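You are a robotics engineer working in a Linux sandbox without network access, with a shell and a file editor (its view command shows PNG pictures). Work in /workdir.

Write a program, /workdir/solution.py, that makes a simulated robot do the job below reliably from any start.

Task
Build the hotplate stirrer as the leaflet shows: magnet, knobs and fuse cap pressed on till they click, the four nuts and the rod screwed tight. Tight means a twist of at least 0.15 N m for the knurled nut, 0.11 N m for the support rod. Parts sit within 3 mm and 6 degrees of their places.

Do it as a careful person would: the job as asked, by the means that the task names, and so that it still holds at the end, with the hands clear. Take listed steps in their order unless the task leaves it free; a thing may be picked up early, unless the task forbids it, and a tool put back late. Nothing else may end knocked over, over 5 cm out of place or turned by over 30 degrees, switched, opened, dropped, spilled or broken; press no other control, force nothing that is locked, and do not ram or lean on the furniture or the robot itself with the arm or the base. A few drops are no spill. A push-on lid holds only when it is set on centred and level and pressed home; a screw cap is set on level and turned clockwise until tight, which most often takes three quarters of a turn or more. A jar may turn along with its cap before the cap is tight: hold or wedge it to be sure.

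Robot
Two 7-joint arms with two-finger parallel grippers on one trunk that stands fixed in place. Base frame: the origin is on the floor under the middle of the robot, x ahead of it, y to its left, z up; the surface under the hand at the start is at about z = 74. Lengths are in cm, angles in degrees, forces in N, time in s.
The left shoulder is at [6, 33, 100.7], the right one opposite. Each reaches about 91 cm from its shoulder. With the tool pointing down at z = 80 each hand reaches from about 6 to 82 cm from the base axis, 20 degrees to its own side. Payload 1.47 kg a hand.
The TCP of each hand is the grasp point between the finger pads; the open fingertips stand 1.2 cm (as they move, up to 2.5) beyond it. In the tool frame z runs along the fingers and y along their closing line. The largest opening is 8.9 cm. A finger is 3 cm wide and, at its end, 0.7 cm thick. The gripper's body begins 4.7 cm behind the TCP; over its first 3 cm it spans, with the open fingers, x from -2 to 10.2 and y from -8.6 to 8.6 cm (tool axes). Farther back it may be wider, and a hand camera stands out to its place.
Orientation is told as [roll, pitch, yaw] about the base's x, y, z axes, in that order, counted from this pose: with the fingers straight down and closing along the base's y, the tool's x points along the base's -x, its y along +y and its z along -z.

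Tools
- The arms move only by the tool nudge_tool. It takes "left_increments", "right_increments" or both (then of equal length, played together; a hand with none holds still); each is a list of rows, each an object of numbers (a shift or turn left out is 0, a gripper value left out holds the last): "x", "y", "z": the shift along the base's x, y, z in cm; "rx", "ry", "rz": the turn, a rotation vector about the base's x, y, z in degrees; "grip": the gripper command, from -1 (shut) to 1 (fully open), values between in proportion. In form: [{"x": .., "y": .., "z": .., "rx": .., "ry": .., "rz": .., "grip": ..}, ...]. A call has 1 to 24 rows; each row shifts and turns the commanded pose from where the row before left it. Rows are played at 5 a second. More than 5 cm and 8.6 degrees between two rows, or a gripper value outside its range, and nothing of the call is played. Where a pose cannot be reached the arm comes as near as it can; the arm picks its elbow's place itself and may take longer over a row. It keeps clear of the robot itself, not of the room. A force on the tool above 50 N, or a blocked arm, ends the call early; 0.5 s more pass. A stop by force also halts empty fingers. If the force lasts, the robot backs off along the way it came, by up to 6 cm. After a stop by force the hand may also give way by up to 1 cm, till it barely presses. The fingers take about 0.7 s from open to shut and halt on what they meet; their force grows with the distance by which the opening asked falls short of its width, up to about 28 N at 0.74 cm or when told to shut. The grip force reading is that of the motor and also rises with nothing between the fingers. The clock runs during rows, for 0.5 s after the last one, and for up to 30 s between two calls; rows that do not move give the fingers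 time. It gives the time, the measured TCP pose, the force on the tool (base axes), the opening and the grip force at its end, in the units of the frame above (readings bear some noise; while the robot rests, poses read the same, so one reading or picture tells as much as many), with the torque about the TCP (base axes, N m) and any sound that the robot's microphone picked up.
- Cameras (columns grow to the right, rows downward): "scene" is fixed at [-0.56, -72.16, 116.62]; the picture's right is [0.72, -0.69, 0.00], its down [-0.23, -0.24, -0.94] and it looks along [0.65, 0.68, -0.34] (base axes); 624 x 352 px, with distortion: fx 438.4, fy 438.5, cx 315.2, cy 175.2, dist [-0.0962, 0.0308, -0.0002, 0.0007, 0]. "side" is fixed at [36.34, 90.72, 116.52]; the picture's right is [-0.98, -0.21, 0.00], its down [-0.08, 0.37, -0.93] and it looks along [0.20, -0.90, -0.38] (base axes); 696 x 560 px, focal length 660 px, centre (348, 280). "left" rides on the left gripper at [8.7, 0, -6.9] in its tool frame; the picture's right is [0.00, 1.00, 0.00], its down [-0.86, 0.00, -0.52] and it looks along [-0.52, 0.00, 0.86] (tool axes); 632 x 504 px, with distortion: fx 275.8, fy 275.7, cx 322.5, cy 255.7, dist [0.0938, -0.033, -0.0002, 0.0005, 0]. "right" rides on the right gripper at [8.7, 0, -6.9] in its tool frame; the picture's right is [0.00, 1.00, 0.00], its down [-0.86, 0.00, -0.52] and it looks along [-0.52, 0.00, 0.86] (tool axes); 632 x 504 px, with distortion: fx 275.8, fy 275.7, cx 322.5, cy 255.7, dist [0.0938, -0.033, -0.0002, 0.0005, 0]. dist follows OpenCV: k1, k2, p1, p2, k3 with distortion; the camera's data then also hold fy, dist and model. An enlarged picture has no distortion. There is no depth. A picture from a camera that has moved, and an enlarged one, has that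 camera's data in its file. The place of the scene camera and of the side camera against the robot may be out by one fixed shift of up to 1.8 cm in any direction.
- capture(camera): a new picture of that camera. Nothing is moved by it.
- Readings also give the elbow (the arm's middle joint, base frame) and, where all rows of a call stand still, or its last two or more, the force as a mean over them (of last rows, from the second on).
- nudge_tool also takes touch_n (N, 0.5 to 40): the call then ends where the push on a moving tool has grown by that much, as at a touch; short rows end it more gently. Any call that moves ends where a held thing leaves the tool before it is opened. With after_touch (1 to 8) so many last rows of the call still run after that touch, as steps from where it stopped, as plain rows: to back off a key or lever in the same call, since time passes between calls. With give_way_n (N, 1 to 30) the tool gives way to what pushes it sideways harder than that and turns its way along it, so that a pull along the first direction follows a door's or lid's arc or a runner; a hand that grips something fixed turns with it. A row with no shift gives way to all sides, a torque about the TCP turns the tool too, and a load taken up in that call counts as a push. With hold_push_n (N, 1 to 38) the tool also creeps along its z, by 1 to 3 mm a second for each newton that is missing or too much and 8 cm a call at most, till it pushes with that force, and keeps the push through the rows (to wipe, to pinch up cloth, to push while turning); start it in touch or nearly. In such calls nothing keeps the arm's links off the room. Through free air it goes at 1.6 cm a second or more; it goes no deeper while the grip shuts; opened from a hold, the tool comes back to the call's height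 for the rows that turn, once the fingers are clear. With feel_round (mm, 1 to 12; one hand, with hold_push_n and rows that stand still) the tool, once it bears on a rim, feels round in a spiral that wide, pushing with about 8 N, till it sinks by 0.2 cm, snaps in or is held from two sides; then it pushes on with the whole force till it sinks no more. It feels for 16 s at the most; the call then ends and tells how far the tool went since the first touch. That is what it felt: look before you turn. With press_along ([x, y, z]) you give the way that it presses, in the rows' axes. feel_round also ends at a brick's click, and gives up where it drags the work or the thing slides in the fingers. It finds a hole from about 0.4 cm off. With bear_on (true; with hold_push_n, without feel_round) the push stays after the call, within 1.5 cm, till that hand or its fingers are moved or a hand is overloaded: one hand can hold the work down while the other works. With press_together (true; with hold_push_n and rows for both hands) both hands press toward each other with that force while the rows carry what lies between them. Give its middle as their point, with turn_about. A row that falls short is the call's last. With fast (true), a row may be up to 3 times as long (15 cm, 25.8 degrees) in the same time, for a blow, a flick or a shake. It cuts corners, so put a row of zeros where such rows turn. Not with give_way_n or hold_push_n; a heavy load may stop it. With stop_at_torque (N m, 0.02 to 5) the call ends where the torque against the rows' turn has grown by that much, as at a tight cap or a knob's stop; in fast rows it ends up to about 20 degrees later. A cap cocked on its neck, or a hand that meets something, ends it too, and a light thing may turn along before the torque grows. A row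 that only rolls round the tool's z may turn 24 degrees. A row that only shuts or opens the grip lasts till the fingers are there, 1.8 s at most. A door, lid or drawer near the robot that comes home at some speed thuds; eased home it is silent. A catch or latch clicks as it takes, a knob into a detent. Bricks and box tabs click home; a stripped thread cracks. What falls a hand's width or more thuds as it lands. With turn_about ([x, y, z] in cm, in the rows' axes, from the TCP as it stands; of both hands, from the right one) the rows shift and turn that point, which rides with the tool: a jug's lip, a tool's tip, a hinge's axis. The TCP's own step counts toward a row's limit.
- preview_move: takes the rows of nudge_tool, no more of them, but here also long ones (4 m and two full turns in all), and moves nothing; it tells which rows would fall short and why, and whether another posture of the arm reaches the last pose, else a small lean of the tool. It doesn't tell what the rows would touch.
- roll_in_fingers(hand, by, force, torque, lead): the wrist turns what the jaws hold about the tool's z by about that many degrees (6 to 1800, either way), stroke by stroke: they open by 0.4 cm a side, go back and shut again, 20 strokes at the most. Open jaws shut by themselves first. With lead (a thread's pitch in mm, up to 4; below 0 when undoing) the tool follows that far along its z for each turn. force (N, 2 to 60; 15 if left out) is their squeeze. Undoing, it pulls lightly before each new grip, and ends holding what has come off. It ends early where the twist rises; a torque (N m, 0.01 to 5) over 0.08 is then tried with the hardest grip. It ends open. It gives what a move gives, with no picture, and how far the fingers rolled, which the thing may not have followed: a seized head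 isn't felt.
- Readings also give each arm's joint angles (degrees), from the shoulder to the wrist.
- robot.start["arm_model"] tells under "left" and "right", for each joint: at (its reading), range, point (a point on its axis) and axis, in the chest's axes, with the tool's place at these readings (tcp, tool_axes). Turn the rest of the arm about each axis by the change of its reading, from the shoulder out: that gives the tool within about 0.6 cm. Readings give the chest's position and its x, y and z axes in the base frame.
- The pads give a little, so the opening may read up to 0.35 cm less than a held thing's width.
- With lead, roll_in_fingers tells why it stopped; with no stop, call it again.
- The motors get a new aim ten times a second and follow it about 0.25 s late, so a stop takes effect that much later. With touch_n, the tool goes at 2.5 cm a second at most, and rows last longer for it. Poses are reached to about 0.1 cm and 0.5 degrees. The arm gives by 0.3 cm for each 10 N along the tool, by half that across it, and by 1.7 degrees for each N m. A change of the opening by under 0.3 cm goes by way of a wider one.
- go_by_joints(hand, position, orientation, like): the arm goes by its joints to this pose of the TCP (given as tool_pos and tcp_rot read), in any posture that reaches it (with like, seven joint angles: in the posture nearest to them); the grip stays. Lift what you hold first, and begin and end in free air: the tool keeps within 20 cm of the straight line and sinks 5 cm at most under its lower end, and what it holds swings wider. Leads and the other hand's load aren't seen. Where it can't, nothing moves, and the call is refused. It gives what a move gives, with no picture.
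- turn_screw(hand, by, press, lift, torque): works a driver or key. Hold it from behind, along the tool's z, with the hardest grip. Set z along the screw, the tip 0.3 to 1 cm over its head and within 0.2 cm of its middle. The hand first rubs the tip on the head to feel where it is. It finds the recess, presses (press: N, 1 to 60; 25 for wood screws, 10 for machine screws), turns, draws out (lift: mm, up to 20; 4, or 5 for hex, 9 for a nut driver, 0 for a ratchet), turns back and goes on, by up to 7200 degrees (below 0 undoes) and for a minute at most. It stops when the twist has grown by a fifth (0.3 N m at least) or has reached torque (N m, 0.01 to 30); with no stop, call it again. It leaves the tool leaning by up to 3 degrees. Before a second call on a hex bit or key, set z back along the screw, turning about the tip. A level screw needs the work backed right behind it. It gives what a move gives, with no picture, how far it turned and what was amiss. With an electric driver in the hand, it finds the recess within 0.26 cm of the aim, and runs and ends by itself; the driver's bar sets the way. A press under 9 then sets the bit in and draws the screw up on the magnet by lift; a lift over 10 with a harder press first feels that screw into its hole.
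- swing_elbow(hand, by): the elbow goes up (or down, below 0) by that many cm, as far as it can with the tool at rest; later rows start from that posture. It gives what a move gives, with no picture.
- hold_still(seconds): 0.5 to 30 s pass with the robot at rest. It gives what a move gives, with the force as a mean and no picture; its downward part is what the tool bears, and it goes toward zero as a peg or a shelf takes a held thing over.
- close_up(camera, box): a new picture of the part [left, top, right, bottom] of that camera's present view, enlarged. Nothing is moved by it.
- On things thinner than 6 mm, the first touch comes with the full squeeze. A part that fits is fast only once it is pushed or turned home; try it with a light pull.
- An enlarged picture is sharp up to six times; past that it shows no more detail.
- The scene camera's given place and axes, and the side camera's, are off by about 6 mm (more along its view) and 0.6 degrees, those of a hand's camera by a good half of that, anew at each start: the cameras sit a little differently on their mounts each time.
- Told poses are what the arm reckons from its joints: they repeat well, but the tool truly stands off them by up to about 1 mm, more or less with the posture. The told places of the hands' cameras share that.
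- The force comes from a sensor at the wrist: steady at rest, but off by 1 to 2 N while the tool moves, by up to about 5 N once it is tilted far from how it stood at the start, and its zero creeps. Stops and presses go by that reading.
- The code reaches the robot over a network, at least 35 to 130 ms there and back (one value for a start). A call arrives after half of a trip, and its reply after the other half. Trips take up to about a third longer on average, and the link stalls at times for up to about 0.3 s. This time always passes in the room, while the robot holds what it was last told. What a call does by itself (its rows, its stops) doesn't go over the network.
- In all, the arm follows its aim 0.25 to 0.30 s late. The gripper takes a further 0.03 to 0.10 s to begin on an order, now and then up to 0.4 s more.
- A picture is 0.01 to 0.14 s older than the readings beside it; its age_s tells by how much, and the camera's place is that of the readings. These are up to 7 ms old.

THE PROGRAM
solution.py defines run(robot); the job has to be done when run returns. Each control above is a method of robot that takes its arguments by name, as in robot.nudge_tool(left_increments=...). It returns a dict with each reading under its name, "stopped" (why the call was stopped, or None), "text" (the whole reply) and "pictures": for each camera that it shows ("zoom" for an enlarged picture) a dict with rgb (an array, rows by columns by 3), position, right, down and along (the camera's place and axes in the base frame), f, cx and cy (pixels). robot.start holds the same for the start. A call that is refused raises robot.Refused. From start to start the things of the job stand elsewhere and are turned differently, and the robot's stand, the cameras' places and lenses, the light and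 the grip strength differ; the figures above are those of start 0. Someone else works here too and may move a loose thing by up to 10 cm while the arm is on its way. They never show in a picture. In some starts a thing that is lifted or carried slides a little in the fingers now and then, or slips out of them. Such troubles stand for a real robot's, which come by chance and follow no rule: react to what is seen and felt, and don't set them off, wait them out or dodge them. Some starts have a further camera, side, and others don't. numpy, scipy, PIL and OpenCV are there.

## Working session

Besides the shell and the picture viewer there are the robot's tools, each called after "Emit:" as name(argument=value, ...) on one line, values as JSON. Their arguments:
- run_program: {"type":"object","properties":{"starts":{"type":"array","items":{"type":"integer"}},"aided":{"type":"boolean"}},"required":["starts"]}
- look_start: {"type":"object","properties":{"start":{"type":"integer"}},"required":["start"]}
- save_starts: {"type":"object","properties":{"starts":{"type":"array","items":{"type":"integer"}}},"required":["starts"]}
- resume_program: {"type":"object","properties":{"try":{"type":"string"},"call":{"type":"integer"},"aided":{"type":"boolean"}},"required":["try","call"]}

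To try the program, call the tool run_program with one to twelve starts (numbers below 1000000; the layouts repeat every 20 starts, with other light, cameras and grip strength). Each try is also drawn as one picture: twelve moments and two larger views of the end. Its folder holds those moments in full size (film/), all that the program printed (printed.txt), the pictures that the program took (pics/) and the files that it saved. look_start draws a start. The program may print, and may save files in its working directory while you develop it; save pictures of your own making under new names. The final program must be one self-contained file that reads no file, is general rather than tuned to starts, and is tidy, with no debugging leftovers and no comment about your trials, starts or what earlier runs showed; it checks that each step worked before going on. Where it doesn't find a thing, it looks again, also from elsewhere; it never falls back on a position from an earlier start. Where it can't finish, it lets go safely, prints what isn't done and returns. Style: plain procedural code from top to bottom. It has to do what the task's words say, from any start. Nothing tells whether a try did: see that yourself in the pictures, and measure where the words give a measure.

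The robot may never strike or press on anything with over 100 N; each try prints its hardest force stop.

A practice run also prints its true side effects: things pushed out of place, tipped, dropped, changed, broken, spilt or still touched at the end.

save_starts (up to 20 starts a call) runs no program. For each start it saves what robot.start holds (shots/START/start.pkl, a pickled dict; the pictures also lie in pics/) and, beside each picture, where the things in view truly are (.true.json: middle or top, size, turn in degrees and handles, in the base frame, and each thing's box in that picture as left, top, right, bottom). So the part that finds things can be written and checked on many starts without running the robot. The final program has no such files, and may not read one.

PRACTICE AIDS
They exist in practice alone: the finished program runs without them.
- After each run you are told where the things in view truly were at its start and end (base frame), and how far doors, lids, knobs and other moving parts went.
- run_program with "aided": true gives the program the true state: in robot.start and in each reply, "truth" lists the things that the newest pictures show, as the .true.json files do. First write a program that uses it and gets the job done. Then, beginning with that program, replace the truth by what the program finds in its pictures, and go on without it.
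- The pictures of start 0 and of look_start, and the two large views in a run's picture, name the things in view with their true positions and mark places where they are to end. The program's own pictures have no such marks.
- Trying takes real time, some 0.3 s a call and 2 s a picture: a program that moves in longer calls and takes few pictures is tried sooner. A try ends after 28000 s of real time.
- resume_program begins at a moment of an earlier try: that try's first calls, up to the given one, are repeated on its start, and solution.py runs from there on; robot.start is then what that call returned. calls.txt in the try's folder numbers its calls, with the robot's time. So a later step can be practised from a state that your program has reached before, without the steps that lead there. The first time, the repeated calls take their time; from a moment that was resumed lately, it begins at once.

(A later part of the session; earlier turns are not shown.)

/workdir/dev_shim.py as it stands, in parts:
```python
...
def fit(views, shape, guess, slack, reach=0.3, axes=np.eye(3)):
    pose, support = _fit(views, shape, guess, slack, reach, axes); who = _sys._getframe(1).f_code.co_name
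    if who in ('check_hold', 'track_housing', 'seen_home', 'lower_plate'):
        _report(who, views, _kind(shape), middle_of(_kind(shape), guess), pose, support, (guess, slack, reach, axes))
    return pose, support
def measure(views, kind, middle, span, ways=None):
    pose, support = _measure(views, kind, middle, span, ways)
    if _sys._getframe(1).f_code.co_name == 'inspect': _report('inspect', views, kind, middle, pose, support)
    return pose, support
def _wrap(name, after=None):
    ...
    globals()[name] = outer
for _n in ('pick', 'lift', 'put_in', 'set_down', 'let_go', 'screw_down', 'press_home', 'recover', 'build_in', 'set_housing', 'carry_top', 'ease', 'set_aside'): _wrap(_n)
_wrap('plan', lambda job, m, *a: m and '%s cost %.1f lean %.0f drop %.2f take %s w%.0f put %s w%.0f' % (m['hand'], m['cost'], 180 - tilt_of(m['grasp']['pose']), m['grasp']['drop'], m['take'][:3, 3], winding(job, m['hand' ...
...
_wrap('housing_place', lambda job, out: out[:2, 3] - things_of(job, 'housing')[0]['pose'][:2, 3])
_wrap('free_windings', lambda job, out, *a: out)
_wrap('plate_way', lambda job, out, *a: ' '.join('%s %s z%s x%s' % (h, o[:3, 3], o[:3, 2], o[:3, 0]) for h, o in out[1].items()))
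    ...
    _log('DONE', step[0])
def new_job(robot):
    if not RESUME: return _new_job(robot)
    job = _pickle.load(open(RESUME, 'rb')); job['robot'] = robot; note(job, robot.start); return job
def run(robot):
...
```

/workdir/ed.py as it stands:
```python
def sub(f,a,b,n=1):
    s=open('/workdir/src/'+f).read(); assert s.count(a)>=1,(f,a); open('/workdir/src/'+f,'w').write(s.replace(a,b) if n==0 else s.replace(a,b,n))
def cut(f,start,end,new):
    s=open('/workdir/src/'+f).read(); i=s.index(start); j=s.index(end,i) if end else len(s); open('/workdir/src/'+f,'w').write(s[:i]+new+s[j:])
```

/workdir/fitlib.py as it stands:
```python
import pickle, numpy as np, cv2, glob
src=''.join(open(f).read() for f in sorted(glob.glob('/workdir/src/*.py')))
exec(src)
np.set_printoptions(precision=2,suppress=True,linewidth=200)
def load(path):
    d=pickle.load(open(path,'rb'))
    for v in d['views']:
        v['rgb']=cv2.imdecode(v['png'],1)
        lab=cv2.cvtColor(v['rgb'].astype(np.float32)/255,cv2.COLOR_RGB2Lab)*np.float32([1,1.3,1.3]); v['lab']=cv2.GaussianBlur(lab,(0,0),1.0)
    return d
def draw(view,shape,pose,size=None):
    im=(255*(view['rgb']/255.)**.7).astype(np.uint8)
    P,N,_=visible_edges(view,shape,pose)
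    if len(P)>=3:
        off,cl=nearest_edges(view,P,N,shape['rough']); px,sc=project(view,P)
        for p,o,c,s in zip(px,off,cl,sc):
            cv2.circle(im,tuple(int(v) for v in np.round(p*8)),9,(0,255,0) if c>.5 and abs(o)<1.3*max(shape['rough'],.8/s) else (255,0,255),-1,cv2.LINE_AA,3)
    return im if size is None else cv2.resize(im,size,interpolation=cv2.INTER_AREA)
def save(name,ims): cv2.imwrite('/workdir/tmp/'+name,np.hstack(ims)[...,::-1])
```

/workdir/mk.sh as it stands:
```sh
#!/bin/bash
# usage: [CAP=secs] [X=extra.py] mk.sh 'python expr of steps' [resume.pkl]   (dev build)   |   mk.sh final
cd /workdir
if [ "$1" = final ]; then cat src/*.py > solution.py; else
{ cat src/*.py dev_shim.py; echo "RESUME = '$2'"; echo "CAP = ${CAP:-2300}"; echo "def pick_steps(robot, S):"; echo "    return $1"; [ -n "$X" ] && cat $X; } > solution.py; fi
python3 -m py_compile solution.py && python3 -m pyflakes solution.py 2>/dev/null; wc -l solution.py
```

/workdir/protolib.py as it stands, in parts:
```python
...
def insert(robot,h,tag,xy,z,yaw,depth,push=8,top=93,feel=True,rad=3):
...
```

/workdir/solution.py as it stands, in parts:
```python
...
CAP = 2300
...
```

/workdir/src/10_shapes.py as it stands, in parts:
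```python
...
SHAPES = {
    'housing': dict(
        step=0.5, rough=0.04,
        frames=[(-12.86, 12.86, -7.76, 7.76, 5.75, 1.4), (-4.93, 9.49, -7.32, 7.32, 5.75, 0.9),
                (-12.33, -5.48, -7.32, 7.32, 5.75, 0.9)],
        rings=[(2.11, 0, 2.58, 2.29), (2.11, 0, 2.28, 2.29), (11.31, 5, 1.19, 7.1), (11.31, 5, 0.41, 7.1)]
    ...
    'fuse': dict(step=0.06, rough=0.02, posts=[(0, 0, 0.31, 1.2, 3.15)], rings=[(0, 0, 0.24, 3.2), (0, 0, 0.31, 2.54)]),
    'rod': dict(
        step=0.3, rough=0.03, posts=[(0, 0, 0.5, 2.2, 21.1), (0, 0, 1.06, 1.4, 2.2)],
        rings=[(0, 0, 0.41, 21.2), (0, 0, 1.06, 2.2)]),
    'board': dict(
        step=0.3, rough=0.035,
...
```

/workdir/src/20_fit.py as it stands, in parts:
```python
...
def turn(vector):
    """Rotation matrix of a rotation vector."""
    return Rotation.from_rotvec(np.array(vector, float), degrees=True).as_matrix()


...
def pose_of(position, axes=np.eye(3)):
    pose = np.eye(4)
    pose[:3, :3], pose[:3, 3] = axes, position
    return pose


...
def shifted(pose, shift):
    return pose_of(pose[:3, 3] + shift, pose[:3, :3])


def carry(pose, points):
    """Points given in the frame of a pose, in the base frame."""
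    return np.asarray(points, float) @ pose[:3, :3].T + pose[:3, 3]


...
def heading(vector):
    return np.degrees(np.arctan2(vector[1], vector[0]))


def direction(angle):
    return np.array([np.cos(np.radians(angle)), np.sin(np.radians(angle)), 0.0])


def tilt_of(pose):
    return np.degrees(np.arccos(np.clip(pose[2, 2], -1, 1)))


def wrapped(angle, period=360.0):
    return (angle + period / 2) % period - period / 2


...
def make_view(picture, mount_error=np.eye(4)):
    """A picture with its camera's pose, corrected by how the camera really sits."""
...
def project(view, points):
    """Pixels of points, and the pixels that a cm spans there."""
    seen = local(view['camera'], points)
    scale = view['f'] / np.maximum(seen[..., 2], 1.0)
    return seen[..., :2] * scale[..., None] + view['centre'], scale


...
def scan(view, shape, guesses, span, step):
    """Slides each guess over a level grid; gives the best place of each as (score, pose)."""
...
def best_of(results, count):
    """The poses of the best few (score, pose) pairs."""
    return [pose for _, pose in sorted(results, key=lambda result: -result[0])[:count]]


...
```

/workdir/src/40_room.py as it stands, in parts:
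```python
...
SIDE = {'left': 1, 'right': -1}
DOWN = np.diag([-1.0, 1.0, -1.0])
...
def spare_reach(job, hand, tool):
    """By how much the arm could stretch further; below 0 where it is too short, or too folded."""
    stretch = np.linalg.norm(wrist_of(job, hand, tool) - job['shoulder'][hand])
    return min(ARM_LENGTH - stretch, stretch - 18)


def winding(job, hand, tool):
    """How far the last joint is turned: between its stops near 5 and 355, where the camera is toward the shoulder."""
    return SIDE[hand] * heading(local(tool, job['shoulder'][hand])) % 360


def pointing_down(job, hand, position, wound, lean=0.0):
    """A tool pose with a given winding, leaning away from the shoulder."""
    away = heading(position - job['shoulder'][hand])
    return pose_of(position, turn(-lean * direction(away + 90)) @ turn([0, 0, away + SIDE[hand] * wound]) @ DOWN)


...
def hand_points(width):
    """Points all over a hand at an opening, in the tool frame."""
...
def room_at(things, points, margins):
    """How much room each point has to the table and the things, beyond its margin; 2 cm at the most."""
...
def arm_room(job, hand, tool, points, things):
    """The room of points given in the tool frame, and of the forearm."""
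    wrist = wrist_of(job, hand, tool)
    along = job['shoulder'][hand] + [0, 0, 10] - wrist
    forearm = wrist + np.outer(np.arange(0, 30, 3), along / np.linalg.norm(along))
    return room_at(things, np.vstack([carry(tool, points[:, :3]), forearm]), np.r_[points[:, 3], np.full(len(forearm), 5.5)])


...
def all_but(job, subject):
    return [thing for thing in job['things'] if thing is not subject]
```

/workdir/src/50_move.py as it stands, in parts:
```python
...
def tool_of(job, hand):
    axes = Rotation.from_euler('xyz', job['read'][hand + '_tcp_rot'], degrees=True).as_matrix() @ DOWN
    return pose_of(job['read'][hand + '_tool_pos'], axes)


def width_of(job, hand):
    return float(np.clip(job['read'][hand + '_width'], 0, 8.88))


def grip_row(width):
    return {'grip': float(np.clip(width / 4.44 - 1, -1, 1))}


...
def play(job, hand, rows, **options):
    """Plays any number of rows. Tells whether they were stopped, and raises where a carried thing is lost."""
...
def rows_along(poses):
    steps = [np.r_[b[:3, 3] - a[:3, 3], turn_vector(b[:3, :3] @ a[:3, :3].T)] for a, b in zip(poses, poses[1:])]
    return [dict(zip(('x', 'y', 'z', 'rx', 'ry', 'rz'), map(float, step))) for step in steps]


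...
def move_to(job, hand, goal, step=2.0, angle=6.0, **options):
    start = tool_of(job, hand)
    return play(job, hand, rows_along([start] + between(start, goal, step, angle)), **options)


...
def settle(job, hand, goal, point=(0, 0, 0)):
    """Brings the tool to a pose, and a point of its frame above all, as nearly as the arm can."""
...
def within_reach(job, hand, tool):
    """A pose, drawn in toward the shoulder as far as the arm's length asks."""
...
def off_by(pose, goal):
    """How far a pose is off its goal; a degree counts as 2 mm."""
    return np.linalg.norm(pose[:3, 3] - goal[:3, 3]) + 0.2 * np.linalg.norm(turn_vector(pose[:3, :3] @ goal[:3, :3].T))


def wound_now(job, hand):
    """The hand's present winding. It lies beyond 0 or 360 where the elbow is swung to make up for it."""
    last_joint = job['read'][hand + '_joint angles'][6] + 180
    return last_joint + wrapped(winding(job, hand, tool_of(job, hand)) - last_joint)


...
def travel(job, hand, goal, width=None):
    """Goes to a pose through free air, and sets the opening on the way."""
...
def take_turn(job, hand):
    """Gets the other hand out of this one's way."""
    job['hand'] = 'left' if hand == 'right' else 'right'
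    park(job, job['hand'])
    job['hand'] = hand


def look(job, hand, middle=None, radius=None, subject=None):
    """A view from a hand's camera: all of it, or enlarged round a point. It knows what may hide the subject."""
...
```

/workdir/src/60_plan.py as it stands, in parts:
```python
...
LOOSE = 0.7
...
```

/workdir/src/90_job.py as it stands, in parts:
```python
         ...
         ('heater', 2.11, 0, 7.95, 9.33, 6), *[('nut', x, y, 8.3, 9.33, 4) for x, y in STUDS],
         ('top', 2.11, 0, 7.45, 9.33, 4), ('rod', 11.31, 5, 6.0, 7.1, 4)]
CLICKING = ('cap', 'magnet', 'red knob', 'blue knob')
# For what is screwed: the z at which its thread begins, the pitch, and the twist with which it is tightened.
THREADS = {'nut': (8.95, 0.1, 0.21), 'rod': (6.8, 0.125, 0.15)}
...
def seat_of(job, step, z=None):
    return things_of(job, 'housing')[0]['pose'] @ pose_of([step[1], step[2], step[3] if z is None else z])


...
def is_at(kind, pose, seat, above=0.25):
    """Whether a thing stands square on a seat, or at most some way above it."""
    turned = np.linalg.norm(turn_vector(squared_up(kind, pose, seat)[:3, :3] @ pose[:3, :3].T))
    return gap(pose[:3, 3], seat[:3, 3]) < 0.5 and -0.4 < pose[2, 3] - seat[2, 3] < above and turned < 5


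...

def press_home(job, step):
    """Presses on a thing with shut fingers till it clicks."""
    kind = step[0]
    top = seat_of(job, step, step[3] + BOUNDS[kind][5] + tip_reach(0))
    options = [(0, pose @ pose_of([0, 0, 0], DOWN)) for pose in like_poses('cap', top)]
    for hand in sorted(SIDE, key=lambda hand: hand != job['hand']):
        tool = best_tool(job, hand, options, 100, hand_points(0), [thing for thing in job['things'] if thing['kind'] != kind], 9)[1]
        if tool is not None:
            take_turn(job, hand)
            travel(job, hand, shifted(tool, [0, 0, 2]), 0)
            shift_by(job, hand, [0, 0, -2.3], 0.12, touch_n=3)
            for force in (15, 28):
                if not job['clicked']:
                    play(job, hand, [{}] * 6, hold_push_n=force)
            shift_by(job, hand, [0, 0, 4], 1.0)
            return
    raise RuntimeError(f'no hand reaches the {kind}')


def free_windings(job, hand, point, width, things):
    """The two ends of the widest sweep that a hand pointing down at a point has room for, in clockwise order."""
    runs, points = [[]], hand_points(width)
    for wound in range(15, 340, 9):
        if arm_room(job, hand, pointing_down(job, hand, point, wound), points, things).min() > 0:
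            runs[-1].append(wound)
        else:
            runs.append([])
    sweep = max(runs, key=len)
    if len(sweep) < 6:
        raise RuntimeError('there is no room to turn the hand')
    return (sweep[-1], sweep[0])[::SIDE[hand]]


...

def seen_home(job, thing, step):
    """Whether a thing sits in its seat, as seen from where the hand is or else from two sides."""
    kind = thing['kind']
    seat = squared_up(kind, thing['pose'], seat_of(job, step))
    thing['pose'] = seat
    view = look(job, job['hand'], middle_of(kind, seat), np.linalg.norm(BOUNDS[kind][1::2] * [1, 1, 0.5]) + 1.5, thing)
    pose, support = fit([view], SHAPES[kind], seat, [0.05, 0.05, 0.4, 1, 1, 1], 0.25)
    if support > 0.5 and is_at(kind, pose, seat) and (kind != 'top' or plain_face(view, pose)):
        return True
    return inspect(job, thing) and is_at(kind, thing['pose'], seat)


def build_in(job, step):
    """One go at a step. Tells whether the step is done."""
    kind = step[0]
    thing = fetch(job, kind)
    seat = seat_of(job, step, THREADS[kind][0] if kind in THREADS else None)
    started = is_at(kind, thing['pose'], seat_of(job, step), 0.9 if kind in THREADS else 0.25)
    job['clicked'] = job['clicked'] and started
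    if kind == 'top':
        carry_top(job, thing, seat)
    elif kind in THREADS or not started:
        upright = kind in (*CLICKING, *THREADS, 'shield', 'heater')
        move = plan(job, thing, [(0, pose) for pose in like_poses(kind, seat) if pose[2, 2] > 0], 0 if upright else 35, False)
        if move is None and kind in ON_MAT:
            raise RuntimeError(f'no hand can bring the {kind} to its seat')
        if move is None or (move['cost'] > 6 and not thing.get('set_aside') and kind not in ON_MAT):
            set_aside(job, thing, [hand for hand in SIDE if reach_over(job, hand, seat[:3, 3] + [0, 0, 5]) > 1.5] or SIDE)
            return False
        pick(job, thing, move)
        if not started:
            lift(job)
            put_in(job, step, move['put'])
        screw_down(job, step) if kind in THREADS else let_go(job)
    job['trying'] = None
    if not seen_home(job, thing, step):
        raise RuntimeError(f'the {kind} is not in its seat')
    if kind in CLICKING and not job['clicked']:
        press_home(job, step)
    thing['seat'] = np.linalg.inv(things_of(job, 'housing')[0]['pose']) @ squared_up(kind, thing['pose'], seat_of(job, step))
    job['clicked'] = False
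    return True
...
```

```bash
cd /workdir; sed -n 130,267p src/20_fit.py
```

```text
def outline(shape, eye):
    """Points and tangents along all the edges of a shape, for an eye given in the shape's frame."""
    step = shape['step']
    lines = [(np.array(line[:3], float), np.array(line[3:], float)) for line in shape.get('lines', ())]
    points, tangents = [], []
    for x, y, radius, z in shape.get('rings', ()):
        angle = np.linspace(0, 2 * np.pi, max(16, int(6.3 * radius / step)), endpoint=False)
        points.append(np.column_stack([x + radius * np.cos(angle), y + radius * np.sin(angle), 0 * angle + z]))
        tangents.append(np.column_stack([-np.sin(angle), np.cos(angle), 0 * angle]))
    for x0, x1, y0, y1, z, corner in shape.get('frames', ()):
        lines += [(np.array([x0 + corner, y, z]), np.array([x1 - corner, y, z])) for y in (y0, y1)]
        lines += [(np.array([x, y0 + corner, z]), np.array([x, y1 - corner, z])) for x in (x0, x1)]
    for x, y, radius, z0, z1 in shape.get('posts', ()):
        toward = eye[:2] - [x, y]
        spread = np.degrees(np.arccos(min(1.0, radius / (np.hypot(*toward) + 1e-6))))
        for side in (-1, 1):
            foot = np.array([x, y, 0]) + radius * direction(heading(toward) + side * spread)
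            lines.append((foot + [0, 0, z0], foot + [0, 0, z1]))
    for a, b in lines:
        count = max(3, int(np.linalg.norm(b - a) / step))
        points.append(a + np.outer((np.arange(count) + 0.5) / count, b - a))
        tangents.append(np.tile((b - a) / np.linalg.norm(b - a), (count, 1)))
    return np.concatenate(points), np.concatenate(tangents)


def visible_edges(view, shape, pose):
    """The edge points of a shape that a view can show, in the base frame, with their normals in the picture."""
    eye = view['camera'][:3, 3]
    points, tangents = outline(shape, local(pose, eye))
    points, tangents = carry(pose, points), tangents @ pose[:3, :3].T
    pixels = project(view, points)[0]
    shown = in_picture(view, pixels) & ~behind(shape, pose, points, eye, -0.03)
    for other, other_pose in view['hidden_by']:
        shown &= ~behind(other, other_pose, points, eye, 0.1)
    along = project(view, points + 0.01 * tangents)[0] - pixels
    normals = along[:, ::-1] * [1, -1] / (np.linalg.norm(along, axis=1, keepdims=True) + 1e-12)
    return points[shown], normals[shown], shown


def nearest_edges(view, points, normals, reach):
    """For each point, how far along its normal the likeliest edge lies (cm), and how clear that edge is (0 to 1)."""
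    pixels, scale = project(view, points)
    half = int(np.clip(2 * reach * np.median(scale), 3, 60))
    steps = np.arange(-half - 1, half + 2)
    line = pixels[:, None] + steps[:, None] * normals[:, None]
    across = 1.5 * normals[:, None, ::-1] * [1, -1]
    profile = (sample(view['lab'], line - across) + sample(view['lab'], line) + sample(view['lab'], line + across)) / 3
    slope = np.linalg.norm(profile[:, 2:] - profile[:, :-2], axis=2) / 2
    before, here, after = slope[:, :-2], slope[:, 1:-1], slope[:, 2:]
    nearness = np.exp(-0.5 * (steps[2:-2] / np.maximum(reach * scale, 1.5)[:, None]) ** 2)
    merit = np.where((here >= before) & (here > after), here / (here + 1.5) * nearness, 0)
    pick = np.arange(len(points)), merit.argmax(1)
    bend = np.maximum(2 * here[pick] - before[pick] - after[pick], 1e-6)
    offset = steps[2:-2][pick[1]] + np.clip((after[pick] - before[pick]) / (2 * bend), -0.5, 0.5)
    clear = np.clip((here[pick] - 0.25) / 0.6, 0, 1) * (merit[pick] > 0)
    return offset / scale, clear


def fit(views, shape, guess, slack, reach=0.3, axes=np.eye(3)):
    """Moves a shape onto the edges in the views. Gives its pose, and the share of its edges that were found.

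    slack tells how far the pose may be off the guess: three shifts and three turns, along the given axes.
    """
    pose = guess.copy()
    frame = np.kron(np.eye(2), axes.T)
    stiffness = frame.T @ np.diag(1 / np.r_[slack[:3], np.radians(slack[3:])] ** 2) @ frame
    found = []
    for width in np.r_[np.geomspace(reach, shape['rough'], 7), [shape['rough']] * 2]:
        strain = np.r_[pose[:3, 3] - guess[:3, 3], np.radians(turn_vector(pose[:3, :3] @ guess[:3, :3].T))]
        matrix, vector, found = stiffness.copy(), -stiffness @ strain, []
        for view in views:
            points, normals, _ = visible_edges(view, shape, pose)
            if len(points) < 6:
                continue
            offset, clear = nearest_edges(view, points, normals, width)
            seen = local(view['camera'], points)
            push = np.column_stack([normals, -(normals * seen[:, :2]).sum(1) / seen[:, 2]]) @ view['camera'][:3, :3].T
            rows = np.column_stack([push, np.cross(points - pose[:3, 3], push)])
            grain = max(shape['rough'], 0.8 / np.median(project(view, points)[1]))
            weight = clear / (1 + (offset / max(width, grain)) ** 2) ** 2 / (1.5 * grain) ** 2
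            matrix += rows.T @ (rows * weight[:, None])
            vector += rows.T @ (weight * offset)
            found += list(clear * (np.abs(offset) < 1.3 * grain))
        step = np.linalg.solve(matrix, vector)
        pose = pose_of(pose[:3, 3] + step[:3], turn(np.degrees(step[3:])) @ pose[:3, :3])
    return pose, (np.mean(found) if len(found) >= 15 else 0.0)


def edge_field(view, blur):
    """The direction of the edges at each pixel, as a doubled angle, smeared over some pixels."""
    lab = cv2.GaussianBlur(view['lab'], (0, 0), max(0.5, blur / 3))
    dx, dy = cv2.Sobel(lab, -1, 1, 0, scale=0.125), cv2.Sobel(lab, -1, 0, 1, scale=0.125)
    xx, yy, xy = (dx * dx).sum(2), (dy * dy).sum(2), (dx * dy).sum(2)
    field = np.dstack([xx - yy, 2 * xy]) / (xx + yy + 0.5)[..., None]
    return cv2.GaussianBlur(field, (0, 0), blur)


def scan(view, shape, guesses, span, step):
    """Slides each guess over a level grid; gives the best place of each as (score, pose)."""
    scale = project(view, guesses[0][:3, 3])[1]
    field = edge_field(view, max(0.7, 0.5 * step * scale))
    ticks = np.arange(-span, span + step / 2, step)
    shifts = np.array([[x, y, 0] for x in ticks for y in ticks])
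    results = []
    for guess in guesses:
        points, normals, _ = visible_edges(view, shape, guess)
        if len(points) < 10:
            results.append((0.0, guess))
            continue
        few = slice(None, None, 1 + len(points) // 200)
        points, normals = points[few], normals[few]
        pixels = project(view, points + shifts[:, None])[0]
        doubled = np.column_stack([normals[:, 0] ** 2 - normals[:, 1] ** 2, 2 * normals[:, 0] * normals[:, 1]])
        scores = ((sample(field, pixels) * doubled).sum(2) * in_picture(view, pixels)).mean(1)
        results.append((scores.max(), shifted(guess, shifts[scores.argmax()])))
    return results


def best_of(results, count):
    """The poses of the best few (score, pose) pairs."""
    return [pose for _, pose in sorted(results, key=lambda result: -result[0])[:count]]


def scan_together(views, shape, guesses, span, step):
    """Scans every view, and sets each guess where the rays to its best places meet."""
    middle = np.array([0, 0, bounds_of(shape)[5] / 2])
    results = []
    for guess, found in zip(guesses, zip(*[scan(view, shape, guesses, span, step) for view in views])):
        matrix = np.diag([0, 0, 0.002])
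        vector = matrix @ carry(guess, middle)
        for view, (_, pose) in zip(views, found):
            ray = carry(pose, middle) - view['camera'][:3, 3]
            across = np.eye(3) - np.outer(ray, ray) / (ray @ ray)
            matrix, vector = matrix + across, vector + across @ carry(pose, middle)
        shift = np.linalg.solve(matrix, vector) - carry(guess, middle)
        results.append((np.mean([score for score, _ in found]), shifted(guess, shift)))
    return results
```

```bash
cd /workdir; cat > tmp/t_collar.py <<'E'
import sys; sys.path.insert(0,'/workdir')
from fitlib import *
import json
from PIL import Image
def lv(n):
    p=json.load(open('/workdir/runs/020_start107/pics/%d_zoom.json'%n)); 
    p['rgb']=np.array(Image.open('/workdir/runs/020_start107/pics/%d_zoom.png'%n).convert('RGB'))
    return make_view(p)
print(json.load(open('/workdir/runs/020_start107/pics/223_zoom.json')))
vs=[lv(218),lv(223)]
boss=dict(step=0.1,rough=0.02,posts=[(0,0,1.1,-1.2,-0.1),(0,0,1.1,0.1,1.7),(0,0,0.5,1.9,4)],rings=[(0,0,1.19,0)])
ims=[]
for v in vs:
    g=best_of(scan(v,boss,[pose_of([66.3,-5.4,81.1+z]) for z in np.arange(-.4,.41,.1)],0.8,0.05),1)[0]
    pose,s=fit([v],boss,g,[.3,.3,.3,.01,.01,.01],0.1); print(pose[:3,3],s)
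    im=cv2.resize(v['rgb'],None,fx=1,fy=1).copy()
    for r,z,c in ((1.19,0,(255,0,0)),(1.1,1.6,(0,255,0)),(1.1,1.8,(0,0,255)),(1.1,-1.3,(255,255,0))):
        for p in project(v,carry(pose,[r*direction(a)+[0,0,z] for a in range(0,360,6)]))[0]: cv2.circle(im,tuple(int(x) for x in p),1,c,-1)
    ims.append(im)
save('m.png',ims)
E
python3 tmp/t_collar.py
```

```text
{'position': [60.48, 10.38, 85.79], 'right': [0.9387, 0.3447, -0.0014], 'down': [0.0835, -0.2238, 0.9711], 'along': [0.3345, -0.9117, -0.2389], 'f': 1658.7, 'cx': 327.8, 'cy': 304.1, 'age_s': 0.037}
[66.59 -5.92 80.89] 0.9131349
[66.29 -5.74 80.57] 0.8628935
```

View /workdir/tmp/m.png

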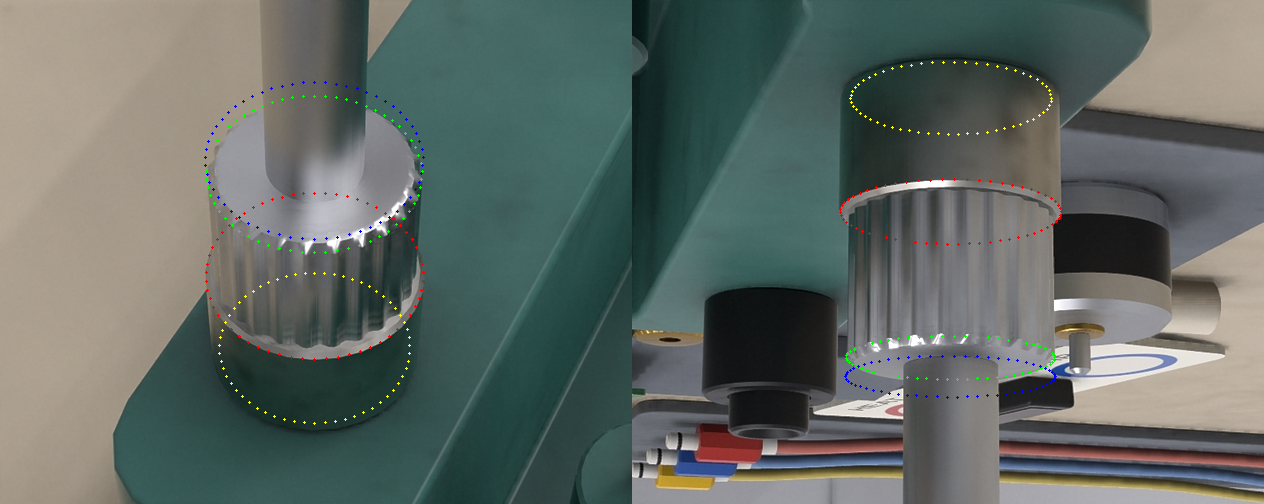

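```bash
cd /workdir; cat ed.py; cat t_plan.py
```

```text
def sub(f,a,b,n=1):
    s=open('/workdir/src/'+f).read(); assert s.count(a)>=1,(f,a); open('/workdir/src/'+f,'w').write(s.replace(a,b) if n==0 else s.replace(a,b,n))
def cut(f,start,end,new):
    s=open('/workdir/src/'+f).read(); i=s.index(start); j=s.index(end,i) if end else len(s); open('/workdir/src/'+f,'w').write(s[:i]+new+s[j:])
import sys,time,pickle,os
import numpy as np
from bundle import load_src
import t_find as F
V=load_src(); globals().update({k:v for k,v in V.items() if not k.startswith('__')})
W={**pickle.load(open('tmp/world_8.pkl','rb')),**pickle.load(open('tmp/world_16.pkl','rb'))}
def fake(s):
    f=f'tmp/chart_{s}.pkl'
    if not os.path.exists(f): pickle.dump(chart_of(F.overviews(s)),open(f,'wb'))
    class R: start=pickle.load(open(f'shots/{s}/start.pkl','rb'))
    job=new_job(R); job['things']=[dict(t) for t in W[s]]; job['chart']=pickle.load(open(f,'rb'))
    for t in job['things']:
        if t['kind']=='top': t['pose'][2,3]=76.2
        if t['kind']=='housing': t['pose'][2,3]=74
    return job
def desc(m):
    if m is None: return 'NONE'
    g=m['grasp']; return '%s%.1f'%(m['hand'][0],m['cost'])+('/L%.0f'%tilt_of(g['pose']@pose_of([0,0,0],DOWN)) if g['pose'][2,2]>-.99 else '')
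if __name__=='__main__':
  for s in list(map(int,sys.argv[1:])):
    job=fake(s); t0=time.time(); H=things_of(job,'housing')[0]; P=housing_place(job)
    print('start',s,'housing',H['pose'][:2,3].round(1),'->',(P-H['pose'])[:2,3],[t['kind'] for t in in_the_way(job,P)],'%.1fs'%(time.time()-t0),end=' ')
    for t in in_the_way(job,P):
        m=plan(job,t,free_places(job,t,['right'],[dict(H,pose=P)]),55,True); print('aside',desc(m),end=' ')
        if m: t['pose']=shifted(m['put']@np.linalg.inv(m['grasp']['pose']),[0,0,-m['grasp']['drop']]); print(t['pose'][:3,3].round(1),end=' ')
    print('drag',desc(plan(job,H,[(0,P)],35,False))); H['pose']=P
    for step in STEPS:
        kind=step[0]; loose=sorted([t for t in things_of(job,kind) if 'seat' not in t],key=lambda t:t['pose'][0,3])
        if not loose: print(kind[:4]+':MISSING',end=' '); continue
        t=loose[0]; t0=time.time(); o=''
        if kind!='top':
          for k in range(2):
            seat=seat_of(job,step,THREADS[kind][0] if kind in THREADS else None)
            up=kind in (*CLICKING,*THREADS,'shield','heater')
            m=plan(job,t,[(0,p) for p in like_poses(kind,seat) if p[2,2]>0],0 if up else 35,False); o+=desc(m)
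            if m is None or (m['cost']>6 and not k and kind not in ON_MAT):
                m=plan(job,t,free_places(job,t,[h for h in SIDE if reach_over(job,h,seat[:3,3]+[0,0,5])>1.5] or SIDE,[]),55,True); o+='>'+desc(m)+'>'
                if m: t['pose']=shifted(m['put']@np.linalg.inv(m['grasp']['pose']),[0,0,-m['grasp']['drop']])
            else: break
          if kind in THREADS and m:
            try: o+=str(free_windings(job,m['hand'],m['put'][:3,3]-[0,0,.55],m['grasp']['width']+LOOSE,all_but(job,t)))
            except RuntimeError: o+='NOROOM'
        else:
            st=min(like_poses('top',t['pose']),key=lambda p:abs(heading(p[:3,0]))); se=squared_up('top',st,seat_of(job,step))
            try:
                S_,H_=plate_way(job,st,se,all_but(job,t)); o=' '.join('%s lean%.0f spare%.1f w%.0f-%.0f'%(h[0],180-tilt_of(H_[h]),min(spare_reach(job,h,p@H_[h]) for p in S_),min(winding(job,h,p@H_[h]) for p in S_),max(winding(job,h,p@H_[h]) for p in S_)) for h in SIDE)+' aside%.0f'%(min(p[1,3] for p in S_)-se[1,3])
            except RuntimeError: o='NOWAY'
        t['pose']=seat_of(job,step); t['seat']=0
        print(kind[:4]+':'+o+('[%.0fs]'%(time.time()-t0) if time.time()-t0>2 else ''),end=' ')
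    print()
```

```bash
cd /workdir; python3 - <<'E'
from ed import *
cut('10_shapes.py',"    'rod': dict(","    'board': dict(","""    'rod': dict(
        step=0.3, rough=0.03, posts=[(0, 0, 0.5, 2.9, 21.1), (0, 0, 1.1, 1.3, 2.85)],
        rings=[(0, 0, 0.41, 21.2), (0, 0, 1.06, 2.9), (0, 0, 1.1, 1.3)]),
""")
cut('90_job.py',"def free_windings","def seen_home","")
sub('90_job.py',"('rod', 11.31, 5, 6.0, 7.1, 4)","('rod', 11.31, 5, 5.8, 7.1, 4)")
cut('90_job.py',"# For what is screwed","\n\ndef new_job","")
open('src/85_screw.py','w').write('''

# ---------------------------------------------------------------- screwing

# For what is screwed: the z in the housing at which its thread begins, the pitch, and the twist that counts as tight.
THREADS = {'nut': (8.95, 0.1, 0.15), 'rod': (6.6, 0.125, 0.11)}
COLLAR = 2.2
LAST_TURN = 40


def free_windings(job, hand, point, width, things):
    """The two ends of the widest sweep that a hand pointing down at a point has room for, in clockwise order."""
    runs, points = [[]], hand_points(width)
    for wound in range(15, 340, 9):
        if arm_room(job, hand, pointing_down(job, hand, point, wound), points, things).min() > 0:
            runs[-1].append(wound)
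        else:
            runs.append([])
    sweep = max(runs, key=len)
    if len(sweep) < 6:
        raise RuntimeError('there is no room to turn the hand')
    return (sweep[-1], sweep[0])[::SIDE[hand]]


def roll_by(job, hand, angle, sink=0.0, **options):
    """Turns a hand that points down clockwise by an angle, while it sinks. Tells whether it was stopped."""
    count = max(1, int(np.ceil(abs(angle) / 24)))
    return play(job, hand, [dict(rz=-angle / count, z=-sink / count)] * count, **options)


def shut_on(job, hand, kind, width):
    play(job, hand, [grip_row(0)])
    if abs(width_of(job, hand) - width) > 0.3:
        raise RuntimeError(f'the fingers missed the {kind}')


def twist_tight(job, hand, kind, width):
    """Twists what stands between the loose fingers till the wrist feels more than the twist that counts as tight."""
    tool = tool_of(job, hand)
    for beyond in (0.055, 0.04, 0.025, 0.015):
        shut_on(job, hand, kind, width)
        tight = play(job, hand, [dict(rz=-LAST_TURN / 20)] * 20, stop_at_torque=THREADS[kind][2] + beyond)
        play(job, hand, [grip_row(width + LOOSE)])
        if tight:
            return
        move_to(job, hand, tool)
    raise RuntimeError(f'the {kind} does not get tight')


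def screw_down(job, seat):
    """Turns the held thing down its thread from above, stroke by stroke, till it is stiff. A nut is then tightened."""
    hand, held = job['hand'], job['held']
    kind, width, tool = held['thing']['kind'], held['width'], tool_of(job, hand)
    foot, pitch = held['thing']['pose'][:3, 3], THREADS[kind][1]
    depth, top = max(0, foot[2] - seat[2, 3]), np.r_[foot[:2], tool[2, 3]]
    start, end = free_windings(job, hand, top - [0, 0, depth - 0.1], width + LOOSE, all_but(job, held['thing']))
    if kind == 'rod':
        # The rod must not be let go before its thread has caught.
        angles = np.arange(0, max(9, SIDE[hand] * (wound_now(job, hand) - end)), 8)
        stroke = [pose_of(foot, turn([0, 0, -angle])) @ shifted(tool, -foot - [0, 0, pitch * angle / 360]) for angle in angles]
        play(job, hand, rows_along(stroke), stop_at_torque=0.06)
    job['held'], turned, stiff = None, 0, 0
    while True:
        play(job, hand, [grip_row(width + LOOSE)])
        if SIDE[hand] * (wound_now(job, hand) - end) < LAST_TURN + 10:
            roll_by(job, hand, SIDE[hand] * (wound_now(job, hand) - start))
        wound = wound_now(job, hand)
        goal = pointing_down(job, hand, top - [0, 0, min(depth, pitch * turned / 360)], wound)
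        if off_by(tool_of(job, hand), goal) > 0.25:
            move_to(job, hand, goal)
        if stiff == 2 or pitch * turned / 360 > depth + 0.3:
            break
        shut_on(job, hand, kind, width)
        sweep = SIDE[hand] * (wound - end)
        stiff = stiff + 1 if roll_by(job, hand, sweep, pitch * sweep / 360, stop_at_torque=0.06) else 0
        turned += max(20, SIDE[hand] * (wound - wound_now(job, hand)))
    if kind == 'nut':
        twist_tight(job, hand, kind, width)
    move_to(job, hand, within_reach(job, hand, shifted(tool_of(job, hand), [0, 0, 6.5 if kind == 'rod' else 4])), 1.0)


def collar_hold(job, rod):
    """The hand and the pose with which it best leans in, beside the rod, to take the knurled collar."""
    points, options = hand_points(COLLAR + LOOSE + 0.2), []
    for hand, way, lean in product(SIDE, range(0, 360, 10), (-40, -48, -56, 66, 74)):
        slant = np.radians(abs(lean))
        place = carry(rod['pose'], [0, 0, 1.5 + 0.45 / np.tan(slant) + 1.55 / np.sin(slant)])
        tools = [pose_of(place, turn([0, 0, way - angle]) @ turn([0, lean, 0]) @ DOWN) for angle in (0, LAST_TURN / 2, LAST_TURN)]
        tools += [tool @ pose_of([0, 0, -back]) for tool in tools[::2] for back in (3, 7)]
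        spare = min(spare_reach(job, hand, tool) for tool in tools)
        wound = max(abs(winding(job, hand, tool) - 180) for tool in tools)
        if spare > 1.5 and wound < 165:
            failures = sum(other == hand and off_by(tools[0], pose) < 5 for other, pose in job['failed'])
            facing = abs(wrapped(heading(tools[1][:3, 2]) - heading(place - job['shoulder'][hand])))
            options.append((abs(lean) / 30 + facing / 60 + 0.3 * max(0, 5 - spare) + 2 * failures, hand, tools))
    best = (np.inf, None, None)
    for cost, hand, tools in sorted(options, key=first):
        if cost < best[0]:
            room = min(arm_room(job, hand, tool, points, job['things']).min() for tool in tools)
            best = min(best, (cost + 8 * max(0, 0.28 - room) if room > 0 else np.inf, hand, tools[0]), key=first)
    if np.isinf(best[0]):
        raise RuntimeError('no hand has room at the collar of the rod')
    return best[1:]


def tighten_rod(job, rod):
    """The smooth rod slips in the fingers before it is tight, so it is tightened by its collar."""
    hand, tool = job['trying'] = collar_hold(job, rod)
    take_turn(job, hand)
    travel(job, hand, tool @ pose_of([0, 0, -7]), COLLAR + LOOSE + 0.2)
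    view = look(job, hand, carry(rod['pose'], [0, 0, 4]), 5, rod)
    pose, support = fit([view], SHAPES['rod'], rod['pose'], [0.15, 0.15, 0.05, 0.1, 0.1, 0.1], 0.3)
    if support > 0.5:
        tool = shifted(tool, (pose - rod['pose'])[:3, 3] * [1, 1, 0])
    try:
        move_to(job, hand, tool @ pose_of([0, 0, -4]))
        if move_to(job, hand, tool, 0.35, touch_n=5):
            raise RuntimeError('the fingers met something at the collar of the rod')
        settle(job, hand, tool)
        twist_tight(job, hand, 'rod', COLLAR)
    finally:
        play(job, hand, [grip_row(COLLAR + LOOSE)])
        move_to(job, hand, tool_of(job, hand) @ pose_of([0, 0, -7]), 1.0)
''')
sub('90_job.py',"0.9 if kind in THREADS else 0.25)","seat[2, 3] - home[2, 3] + 0.25)")
sub('90_job.py',"""    seat = seat_of(job, step, THREADS[kind][0] if kind in THREADS else None)
    started = is_at(kind, thing['pose'], seat_of(job, step),""","""    home, seat = seat_of(job, step), seat_of(job, step, THREADS[kind][0] if kind in THREADS else None)
    started = is_at(kind, thing['pose'], home,""")
sub('90_job.py',"screw_down(job, step) if kind","screw_down(job, seat_of(job, step)) if kind")
sub('90_job.py',"""        press_home(job, step)
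    thing['seat']""","""        press_home(job, step)
    if kind == 'rod':
        thing['pose'] = seat_of(job, step)
        tighten_rod(job, thing)
    thing['seat']""")
s=open('dev_shim.py').read()
s=s.replace("'ease', 'set_aside')","'ease', 'set_aside', 'twist_tight', 'tighten_rod')").replace("'seen_home', 'lower_plate')","'seen_home', 'lower_plate', 'tighten_rod')")
s=s.replace("_wrap('free_windings'","_wrap('collar_hold', lambda job, out, *a: '%s %s z%s x%s' % (out[0], out[1][:3, 3], out[1][:3, 2], out[1][:3, 0]))\n_wrap('free_windings'")
open('dev_shim.py','w').write(s)
s=open('t_plan.py').read()
s=s.replace("        print(kind[:4]+':'+o+(","""        if kind=='rod':
            try:
                h,T=collar_hold(job,t); o+=' collar %s lean%.0f from%.0f cam%s spare%.1f w%.0f room%.2f'%(h[0],180-tilt_of(T),heading(-T[:3,2]),'up' if T[2,0]>0 else 'down',spare_reach(job,h,T),winding(job,h,T),arm_room(job,h,T,hand_points(3.1),job['things']).min())
            except RuntimeError: o+=' NOCOLLAR'
        print(kind[:4]+':'+o+(""")
open('t_plan.py','w').write(s)
E
cat > tmp/t_rod.py <<'E'
import sys; sys.path.insert(0,'/workdir')
from fitlib import *
for f in sorted(glob.glob('/workdir/runs/018*/fits/*_rod.jpg')):
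    if 'inspect' not in f: continue
    d=load(f.split('_inspect')[0]+'.pkl')
    pose,s=measure(d['views'],'rod',d['guess'],2.0); print(f[14:45],pose[:3,3],'%.2f'%s,'old',d['pose'][:3,3],'%.2f'%d['support'])
E
python3 tmp/t_rod.py; python3 t_plan.py 0 1 2 4 7 8 10 11 13 14 15 16 | grep -o "^start [0-9]* housing [^]]*]\|-> [^]]*]\|nut:.*"
```

```text
018_start103/fits/004_inspect_r [44.95 29.17 75.41] 0.60 old [44.95 29.17 75.4 ] 0.66
018_start103/fits/011_inspect_r [47.42 27.87 80.41] 0.22 old [47.77 28.13 81.51] 0.25
018_start104/fits/004_inspect_r [40.6  12.31 74.66] 0.75 old [40.6  12.3  74.66] 0.86
018_start107/fits/006_inspect_r [56.99  7.82 74.95] 0.78 old [57.    7.82 74.99] 0.80
018_start107/fits/009_inspect_r [66.47 -5.39 79.88] 0.76 old [66.47 -5.39 80.52] 0.75
018_start107/fits/010_inspect_r [66.49 -5.38 79.55] 0.78 old [66.49 -5.38 80.24] 0.79
018_start107/fits/011_inspect_r [66.55 -5.31 79.75] 0.76 old [66.54 -5.31 80.48] 0.76
018_start107/fits/012_inspect_r [66.55 -5.37 79.56] 0.80 old [66.55 -5.36 80.25] 0.81
018_start107/fits/013_inspect_r [66.54 -5.34 79.57] 0.78 old [66.55 -5.34 80.24] 0.81
018_start107/fits/014_inspect_r [66.57 -5.32 79.54] 0.79 old [66.57 -5.31 80.42] 0.75
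018_start107/fits/015_inspect_r [66.58 -5.32 79.86] 0.76 old [66.58 -5.31 80.26] 0.80
018_start107/fits/016_inspect_r [66.56 -5.32 79.94] 0.75 old [66.57 -5.31 79.94] 0.74
018_start107/fits/017_inspect_r [66.59 -5.31 79.87] 0.76 old [66.59 -5.3  79.88] 0.78
018_start113/fits/003_inspect_r [59.39 13.02 74.93] 0.73 old [59.39 13.02 74.95] 0.75
018_start113/fits/006_inspect_r [43.89 -9.29 80.12] 0.67 old [43.9  -9.29 80.14] 0.67
018_start113/fits/007_inspect_r [43.79 -9.14 80.17] 0.79 old [43.79 -9.14 80.17] 0.75
018_start113/fits/008_inspect_r [43.78 -9.07 80.11] 0.73 old [43.77 -9.08 80.12] 0.72
018_start113/fits/009_inspect_r [43.67 -9.04 80.11] 0.76 old [43.67 -9.04 80.12] 0.76
018_start113/fits/010_inspect_r [43.72 -9.03 80.11] 0.75 old [43.72 -9.03 80.12] 0.78
018_start113/fits/011_inspect_r [43.84 -9.   79.83] 0.75 old [43.84 -9.   80.06] 0.77
018_start113/fits/012_inspect_r [43.84 -8.96 79.6 ] 0.75 old [43.84 -8.95 80.07] 0.77
018_start113/fits/013_inspect_r [43.85 -8.84 79.97] 0.80 old [43.85 -8.84 80.  ] 0.86
018_start113/fits/014_inspect_r [43.86 -8.82 79.98] 0.73 old [43.87 -8.81 80.07] 0.77
start 0 housing [56.  2.]
-> [-8. -1.]
nut:l0.1(339, 15) nut:r1.2(15, 339) nut:r1.3(15, 339) nut:r1.9(15, 339) top:l lean10 spare14.0 w177-208 r lean10 spare1.6 w202-221 aside-2[2s] rod:l0.9(339, 15) NOCOLLAR[4s] 
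start 1 housing [63.  8.]
-> [-12.   -1.5]
nut:r1.6(15, 339) nut:r1.2(15, 339) nut:r0.4(15, 339) nut:r1.2(15, 339) top:l lean10 spare7.9 w176-197 r lean37 spare3.8 w218-229 aside-2[3s] rod:l0.9(339, 15) NOCOLLAR[4s] 
start 2 housing [58.6  1.5]
-> [-8.  0.]
nut:r1.2(15, 339) nut:r1.3(15, 339) nut:r1.2(15, 339) nut:r1.9(15, 339) top:l lean10 spare10.4 w179-205 r lean28 spare5.9 w169-184 aside-2[3s] rod:l0.9(339, 15) NOCOLLAR[4s] 
start 4 housing [45.9 -3.1]
-> [-3.  -0.5]
nut:l0.8(339, 15) nut:r2.4(15, 339) nut:l1.1(285, 15) nut:r1.3(15, 339) top:l lean10 spare15.4 w186-216 r lean10 spare9.6 w199-218 aside-2[3s] rod:l0.8(339, 15) NOCOLLAR[5s] 
start 7 housing [67.3 -7.4]
-> [-12.   -3.5]
nut:r1.3(15, 339) nut:r1.2(15, 339) nut:r0.6(15, 339) nut:r1.6(15, 339) top:l lean10 spare2.5 w190-214 r lean18 spare3.7 w174-191 aside0[3s] rod:r2.6(15, 339) NOCOLLAR[4s] 
start 8 housing [57.9  2.6]
-> [-2.  1.]
nut:NONE>r2.6>l0.1(285, 15)[3s] nut:r1.2(15, 339) nut:r1.2(186, 339) nut:r1.5(15, 339) top:l lean0 spare4.8 w168-196 r lean37 spare3.5 w202-225 aside-2[8s] rod:l1.4(339, 15) NOCOLLAR[3s] 
start 10 housing [54.7 -8.1]
-> [-8.  -1.5]
nut:l0.1(339, 15) nut:r1.2(15, 339) nut:r1.3(15, 339) nut:r2.0(15, 339) top:l lean0 spare6.0 w194-222 r lean10 spare5.3 w191-210 aside-2[3s] rod:l0.9(339, 15) NOCOLLAR[5s] 
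start 11 housing [53.3  8. ]
-> [-9.  -1.5]
nut:r1.2(15, 339) nut:r1.2(15, 339) nut:l0.8(339, 15) nut:r1.2(15, 339) top:l lean0 spare14.8 w179-211 r lean19 spare6.5 w172-192 aside-2[2s] rod:l0.9(339, 15) NOCOLLAR[5s] 
start 13 housing [62.1 -2.4]
-> [-6. -1.]
nut:r1.2(15, 339) nut:r1.2(15, 339) nut:r1.2(15, 339) nut:r1.2(150, 339) top:l lean10 spare4.6 w187-214 r lean27 spare3.0 w158-175 aside-2[3s] rod:l0.9(339, 15) NOCOLLAR[5s] 
start 14 housing [53.5 -2.7]
-> [-4.  -0.5]
nut:r1.2(15, 339) nut:l1.0(339, 15) nut:r1.2(168, 339) nut:r1.2(15, 339) top:l lean0 spare5.8 w189-213 r lean10 spare2.9 w197-214 aside-2[3s] rod:l0.9(339, 15) NOCOLLAR[5s] 
start 15 housing [61.9  2.8]
-> [-11.   -0.5]
nut:r1.5(132, 339) nut:r1.2(15, 339) nut:r1.2(15, 339) nut:r2.4(15, 339) top:l lean0 spare7.8 w185-206 r lean27 spare5.7 w170-183 aside-2[3s] rod:l0.9(339, 15) NOCOLLAR[4s] 
start 16 housing [60.4  3.5]
-> [-9.  -2.5]
nut:l0.0(339, 15) nut:NONE>r2.8>r0.5(15, 339)[4s] nut:r1.2(15, 339) nut:r1.9(15, 339) top:l lean10 spare8.6 w180-209 r lean28 spare6.1 w164-184 aside-2[2s] rod:l0.9(339, 15) NOCOLLAR[3s] 
```

```bash
cd /workdir; cat > tmp/t_rod.py <<'E'
import sys; sys.path.insert(0,'/workdir')
from fitlib import *
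ims=[]
for f in ['018_start103/fits/004','018_start104/fits/004','018_start107/fits/006','018_start113/fits/003']:
    d=load('/workdir/runs/'+f+'.pkl')
    for sl in ([.7,.7,.001,3,3,.1],[.7,.7,.5,3,3,.1]):
        g=d['pose'].copy(); g[2,3]=74.6
        pose,s=fit(d['views'],SHAPES['rod'],g,sl,0.5); print(f,pose[:3,3],'%.2f'%s,'tilt %.2f'%tilt_of(pose),'top',carry(pose,[0,0,21.2]))
    ims.append(np.hstack([draw(v,SHAPES['rod'],pose)[60:400,230:410] for v in d['views']]))
save('m.png',[cv2.resize(np.vstack([np.hstack(ims[:2]),np.hstack(ims[2:])]),None,fx=1.6,fy=1.6)])
rod=dict(kind='rod',pose=pose_of([0,0,79.8])); H=dict(kind='housing',pose=pose_of([-11.31,-5,74])); L=dict(kind='top',pose=H['pose']@pose_of([2.11,0,7.45]))
P=hand_points(3.1)
for lean in (-40,-48,-56,66,74):
  for way in (70,90,110):
    sl=np.radians(abs(lean)); place=carry(rod['pose'],[0,0,1.5+.45/np.tan(sl)+1.55/np.sin(sl)])
    T=pose_of(place,turn([0,0,way+180*(lean<0)])@turn([0,lean,0])@DOWN); o=''
    for t in (rod,H,L):
        r=room_at([t],carry(T,P[:,:3]),P[:,3]); o+=' %s %.2f %s'%(t['kind'],r.min(),P[r.argmin()])
    print(lean,way,o)
E
python3 tmp/t_rod.py
```

```text
018_start103/fits/004 [44.95 29.2  74.6 ] 0.66 tilt 0.10 top [44.97 29.16 95.8 ]
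018_start103/fits/004 [44.94 29.19 74.61] 0.66 tilt 0.11 top [44.96 29.16 95.81]
018_start104/fits/004 [40.6  12.27 74.6 ] 0.71 tilt 0.16 top [40.62 12.32 95.8 ]
018_start104/fits/004 [40.57 12.28 74.2 ] 0.74 tilt 0.20 top [40.64 12.32 95.4 ]
018_start107/fits/006 [57.    7.84 74.6 ] 0.75 tilt 0.07 top [57.    7.81 95.8 ]
018_start107/fits/006 [56.99  7.84 74.66] 0.75 tilt 0.07 top [57.    7.81 95.86]
018_start113/fits/003 [59.42 13.1  74.6 ] 0.71 tilt 0.29 top [59.39 12.99 95.8 ]
018_start113/fits/003 [59.39 13.1  74.94] 0.79 tilt 0.29 top [59.39 12.99 96.14]
-40 70  rod -0.34 [-5.   0.  -7.3  0.7] housing 0.41 [1.55 1.55 2.5  0.07] top -0.72 [ 0.   -2.95  1.5   0.07]
-40 90  rod -0.34 [-5.   0.  -7.3  0.7] housing 0.41 [1.55 1.55 2.5  0.07] top -0.62 [ 0.   -2.95  1.5   0.07]
-40 110  rod -0.34 [-5.   0.  -7.3  0.7] housing 0.41 [ 1.55 -1.55  2.5   0.07] top -0.51 [ 0.8  -2.95  0.63  0.07]
-48 70  rod 0.38 [1.55 1.55 1.3  0.07] housing 0.40 [ 1.55 -1.55  2.1   0.07] top -0.82 [ 0.   -2.95  1.5   0.07]
-48 90  rod 0.38 [ 1.55 -1.55  1.3   0.07] housing 0.40 [1.55 1.55 2.1  0.07] top -0.62 [-0.4  -2.95  1.5   0.07]
-48 110  rod 0.38 [ 1.55 -1.55  1.3   0.07] housing 0.05 [ 1.   -4.05 -0.9   0.3 ] top -0.58 [ 0.8  -2.95  0.19  0.07]
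-56 70  rod 0.38 [ 0.66 -1.55  0.5   0.07] housing 0.40 [1.55 1.55 1.7  0.07] top -0.87 [ 0.   -2.95  1.5   0.07]
-56 90  rod 0.38 [ 0.66 -1.55  0.5   0.07] housing 0.40 [ 1.55 -1.55  1.7   0.07] top -0.79 [ 1.   -3.22 -0.9   0.3 ]
-56 110  rod 0.38 [0.66 1.55 0.5  0.07] housing -0.43 [ 1.   -4.05 -0.9   0.3 ] top -0.90 [ 1.   -4.05 -0.9   0.3 ]
66 70  rod 0.04 [10.2  0.  -5.9  0.7] housing 0.41 [-1.55  1.55  1.3   0.07] top -0.91 [0.   2.95 1.5  0.07]
66 90  rod 0.04 [10.2  0.  -5.9  0.7] housing 0.37 [-0.33  4.05 -0.9   0.3 ] top -0.87 [-1.    3.22 -0.9   0.3 ]
66 110  rod 0.04 [10.2  0.  -5.9  0.7] housing -0.37 [-1.    4.05 -0.9   0.3 ] top -1.40 [-1.    4.05 -0.9   0.3 ]
74 70  rod 0.38 [-0.8   1.55  0.19  0.07] housing 0.40 [-1.55 -1.55  0.9   0.07] top -0.94 [0.   2.95 1.5  0.07]
74 90  rod 0.38 [-0.8  -1.55  0.19  0.07] housing 0.28 [ 0.33  4.05 -0.9   0.3 ] top -1.08 [-0.33  3.22 -0.9   0.3 ]
74 110  rod 0.38 [-0.8  -1.55  0.19  0.07] housing -0.38 [-0.33  4.05 -1.6   0.3 ] top -1.37 [-1.    3.22 -1.6   0.3 ]
```

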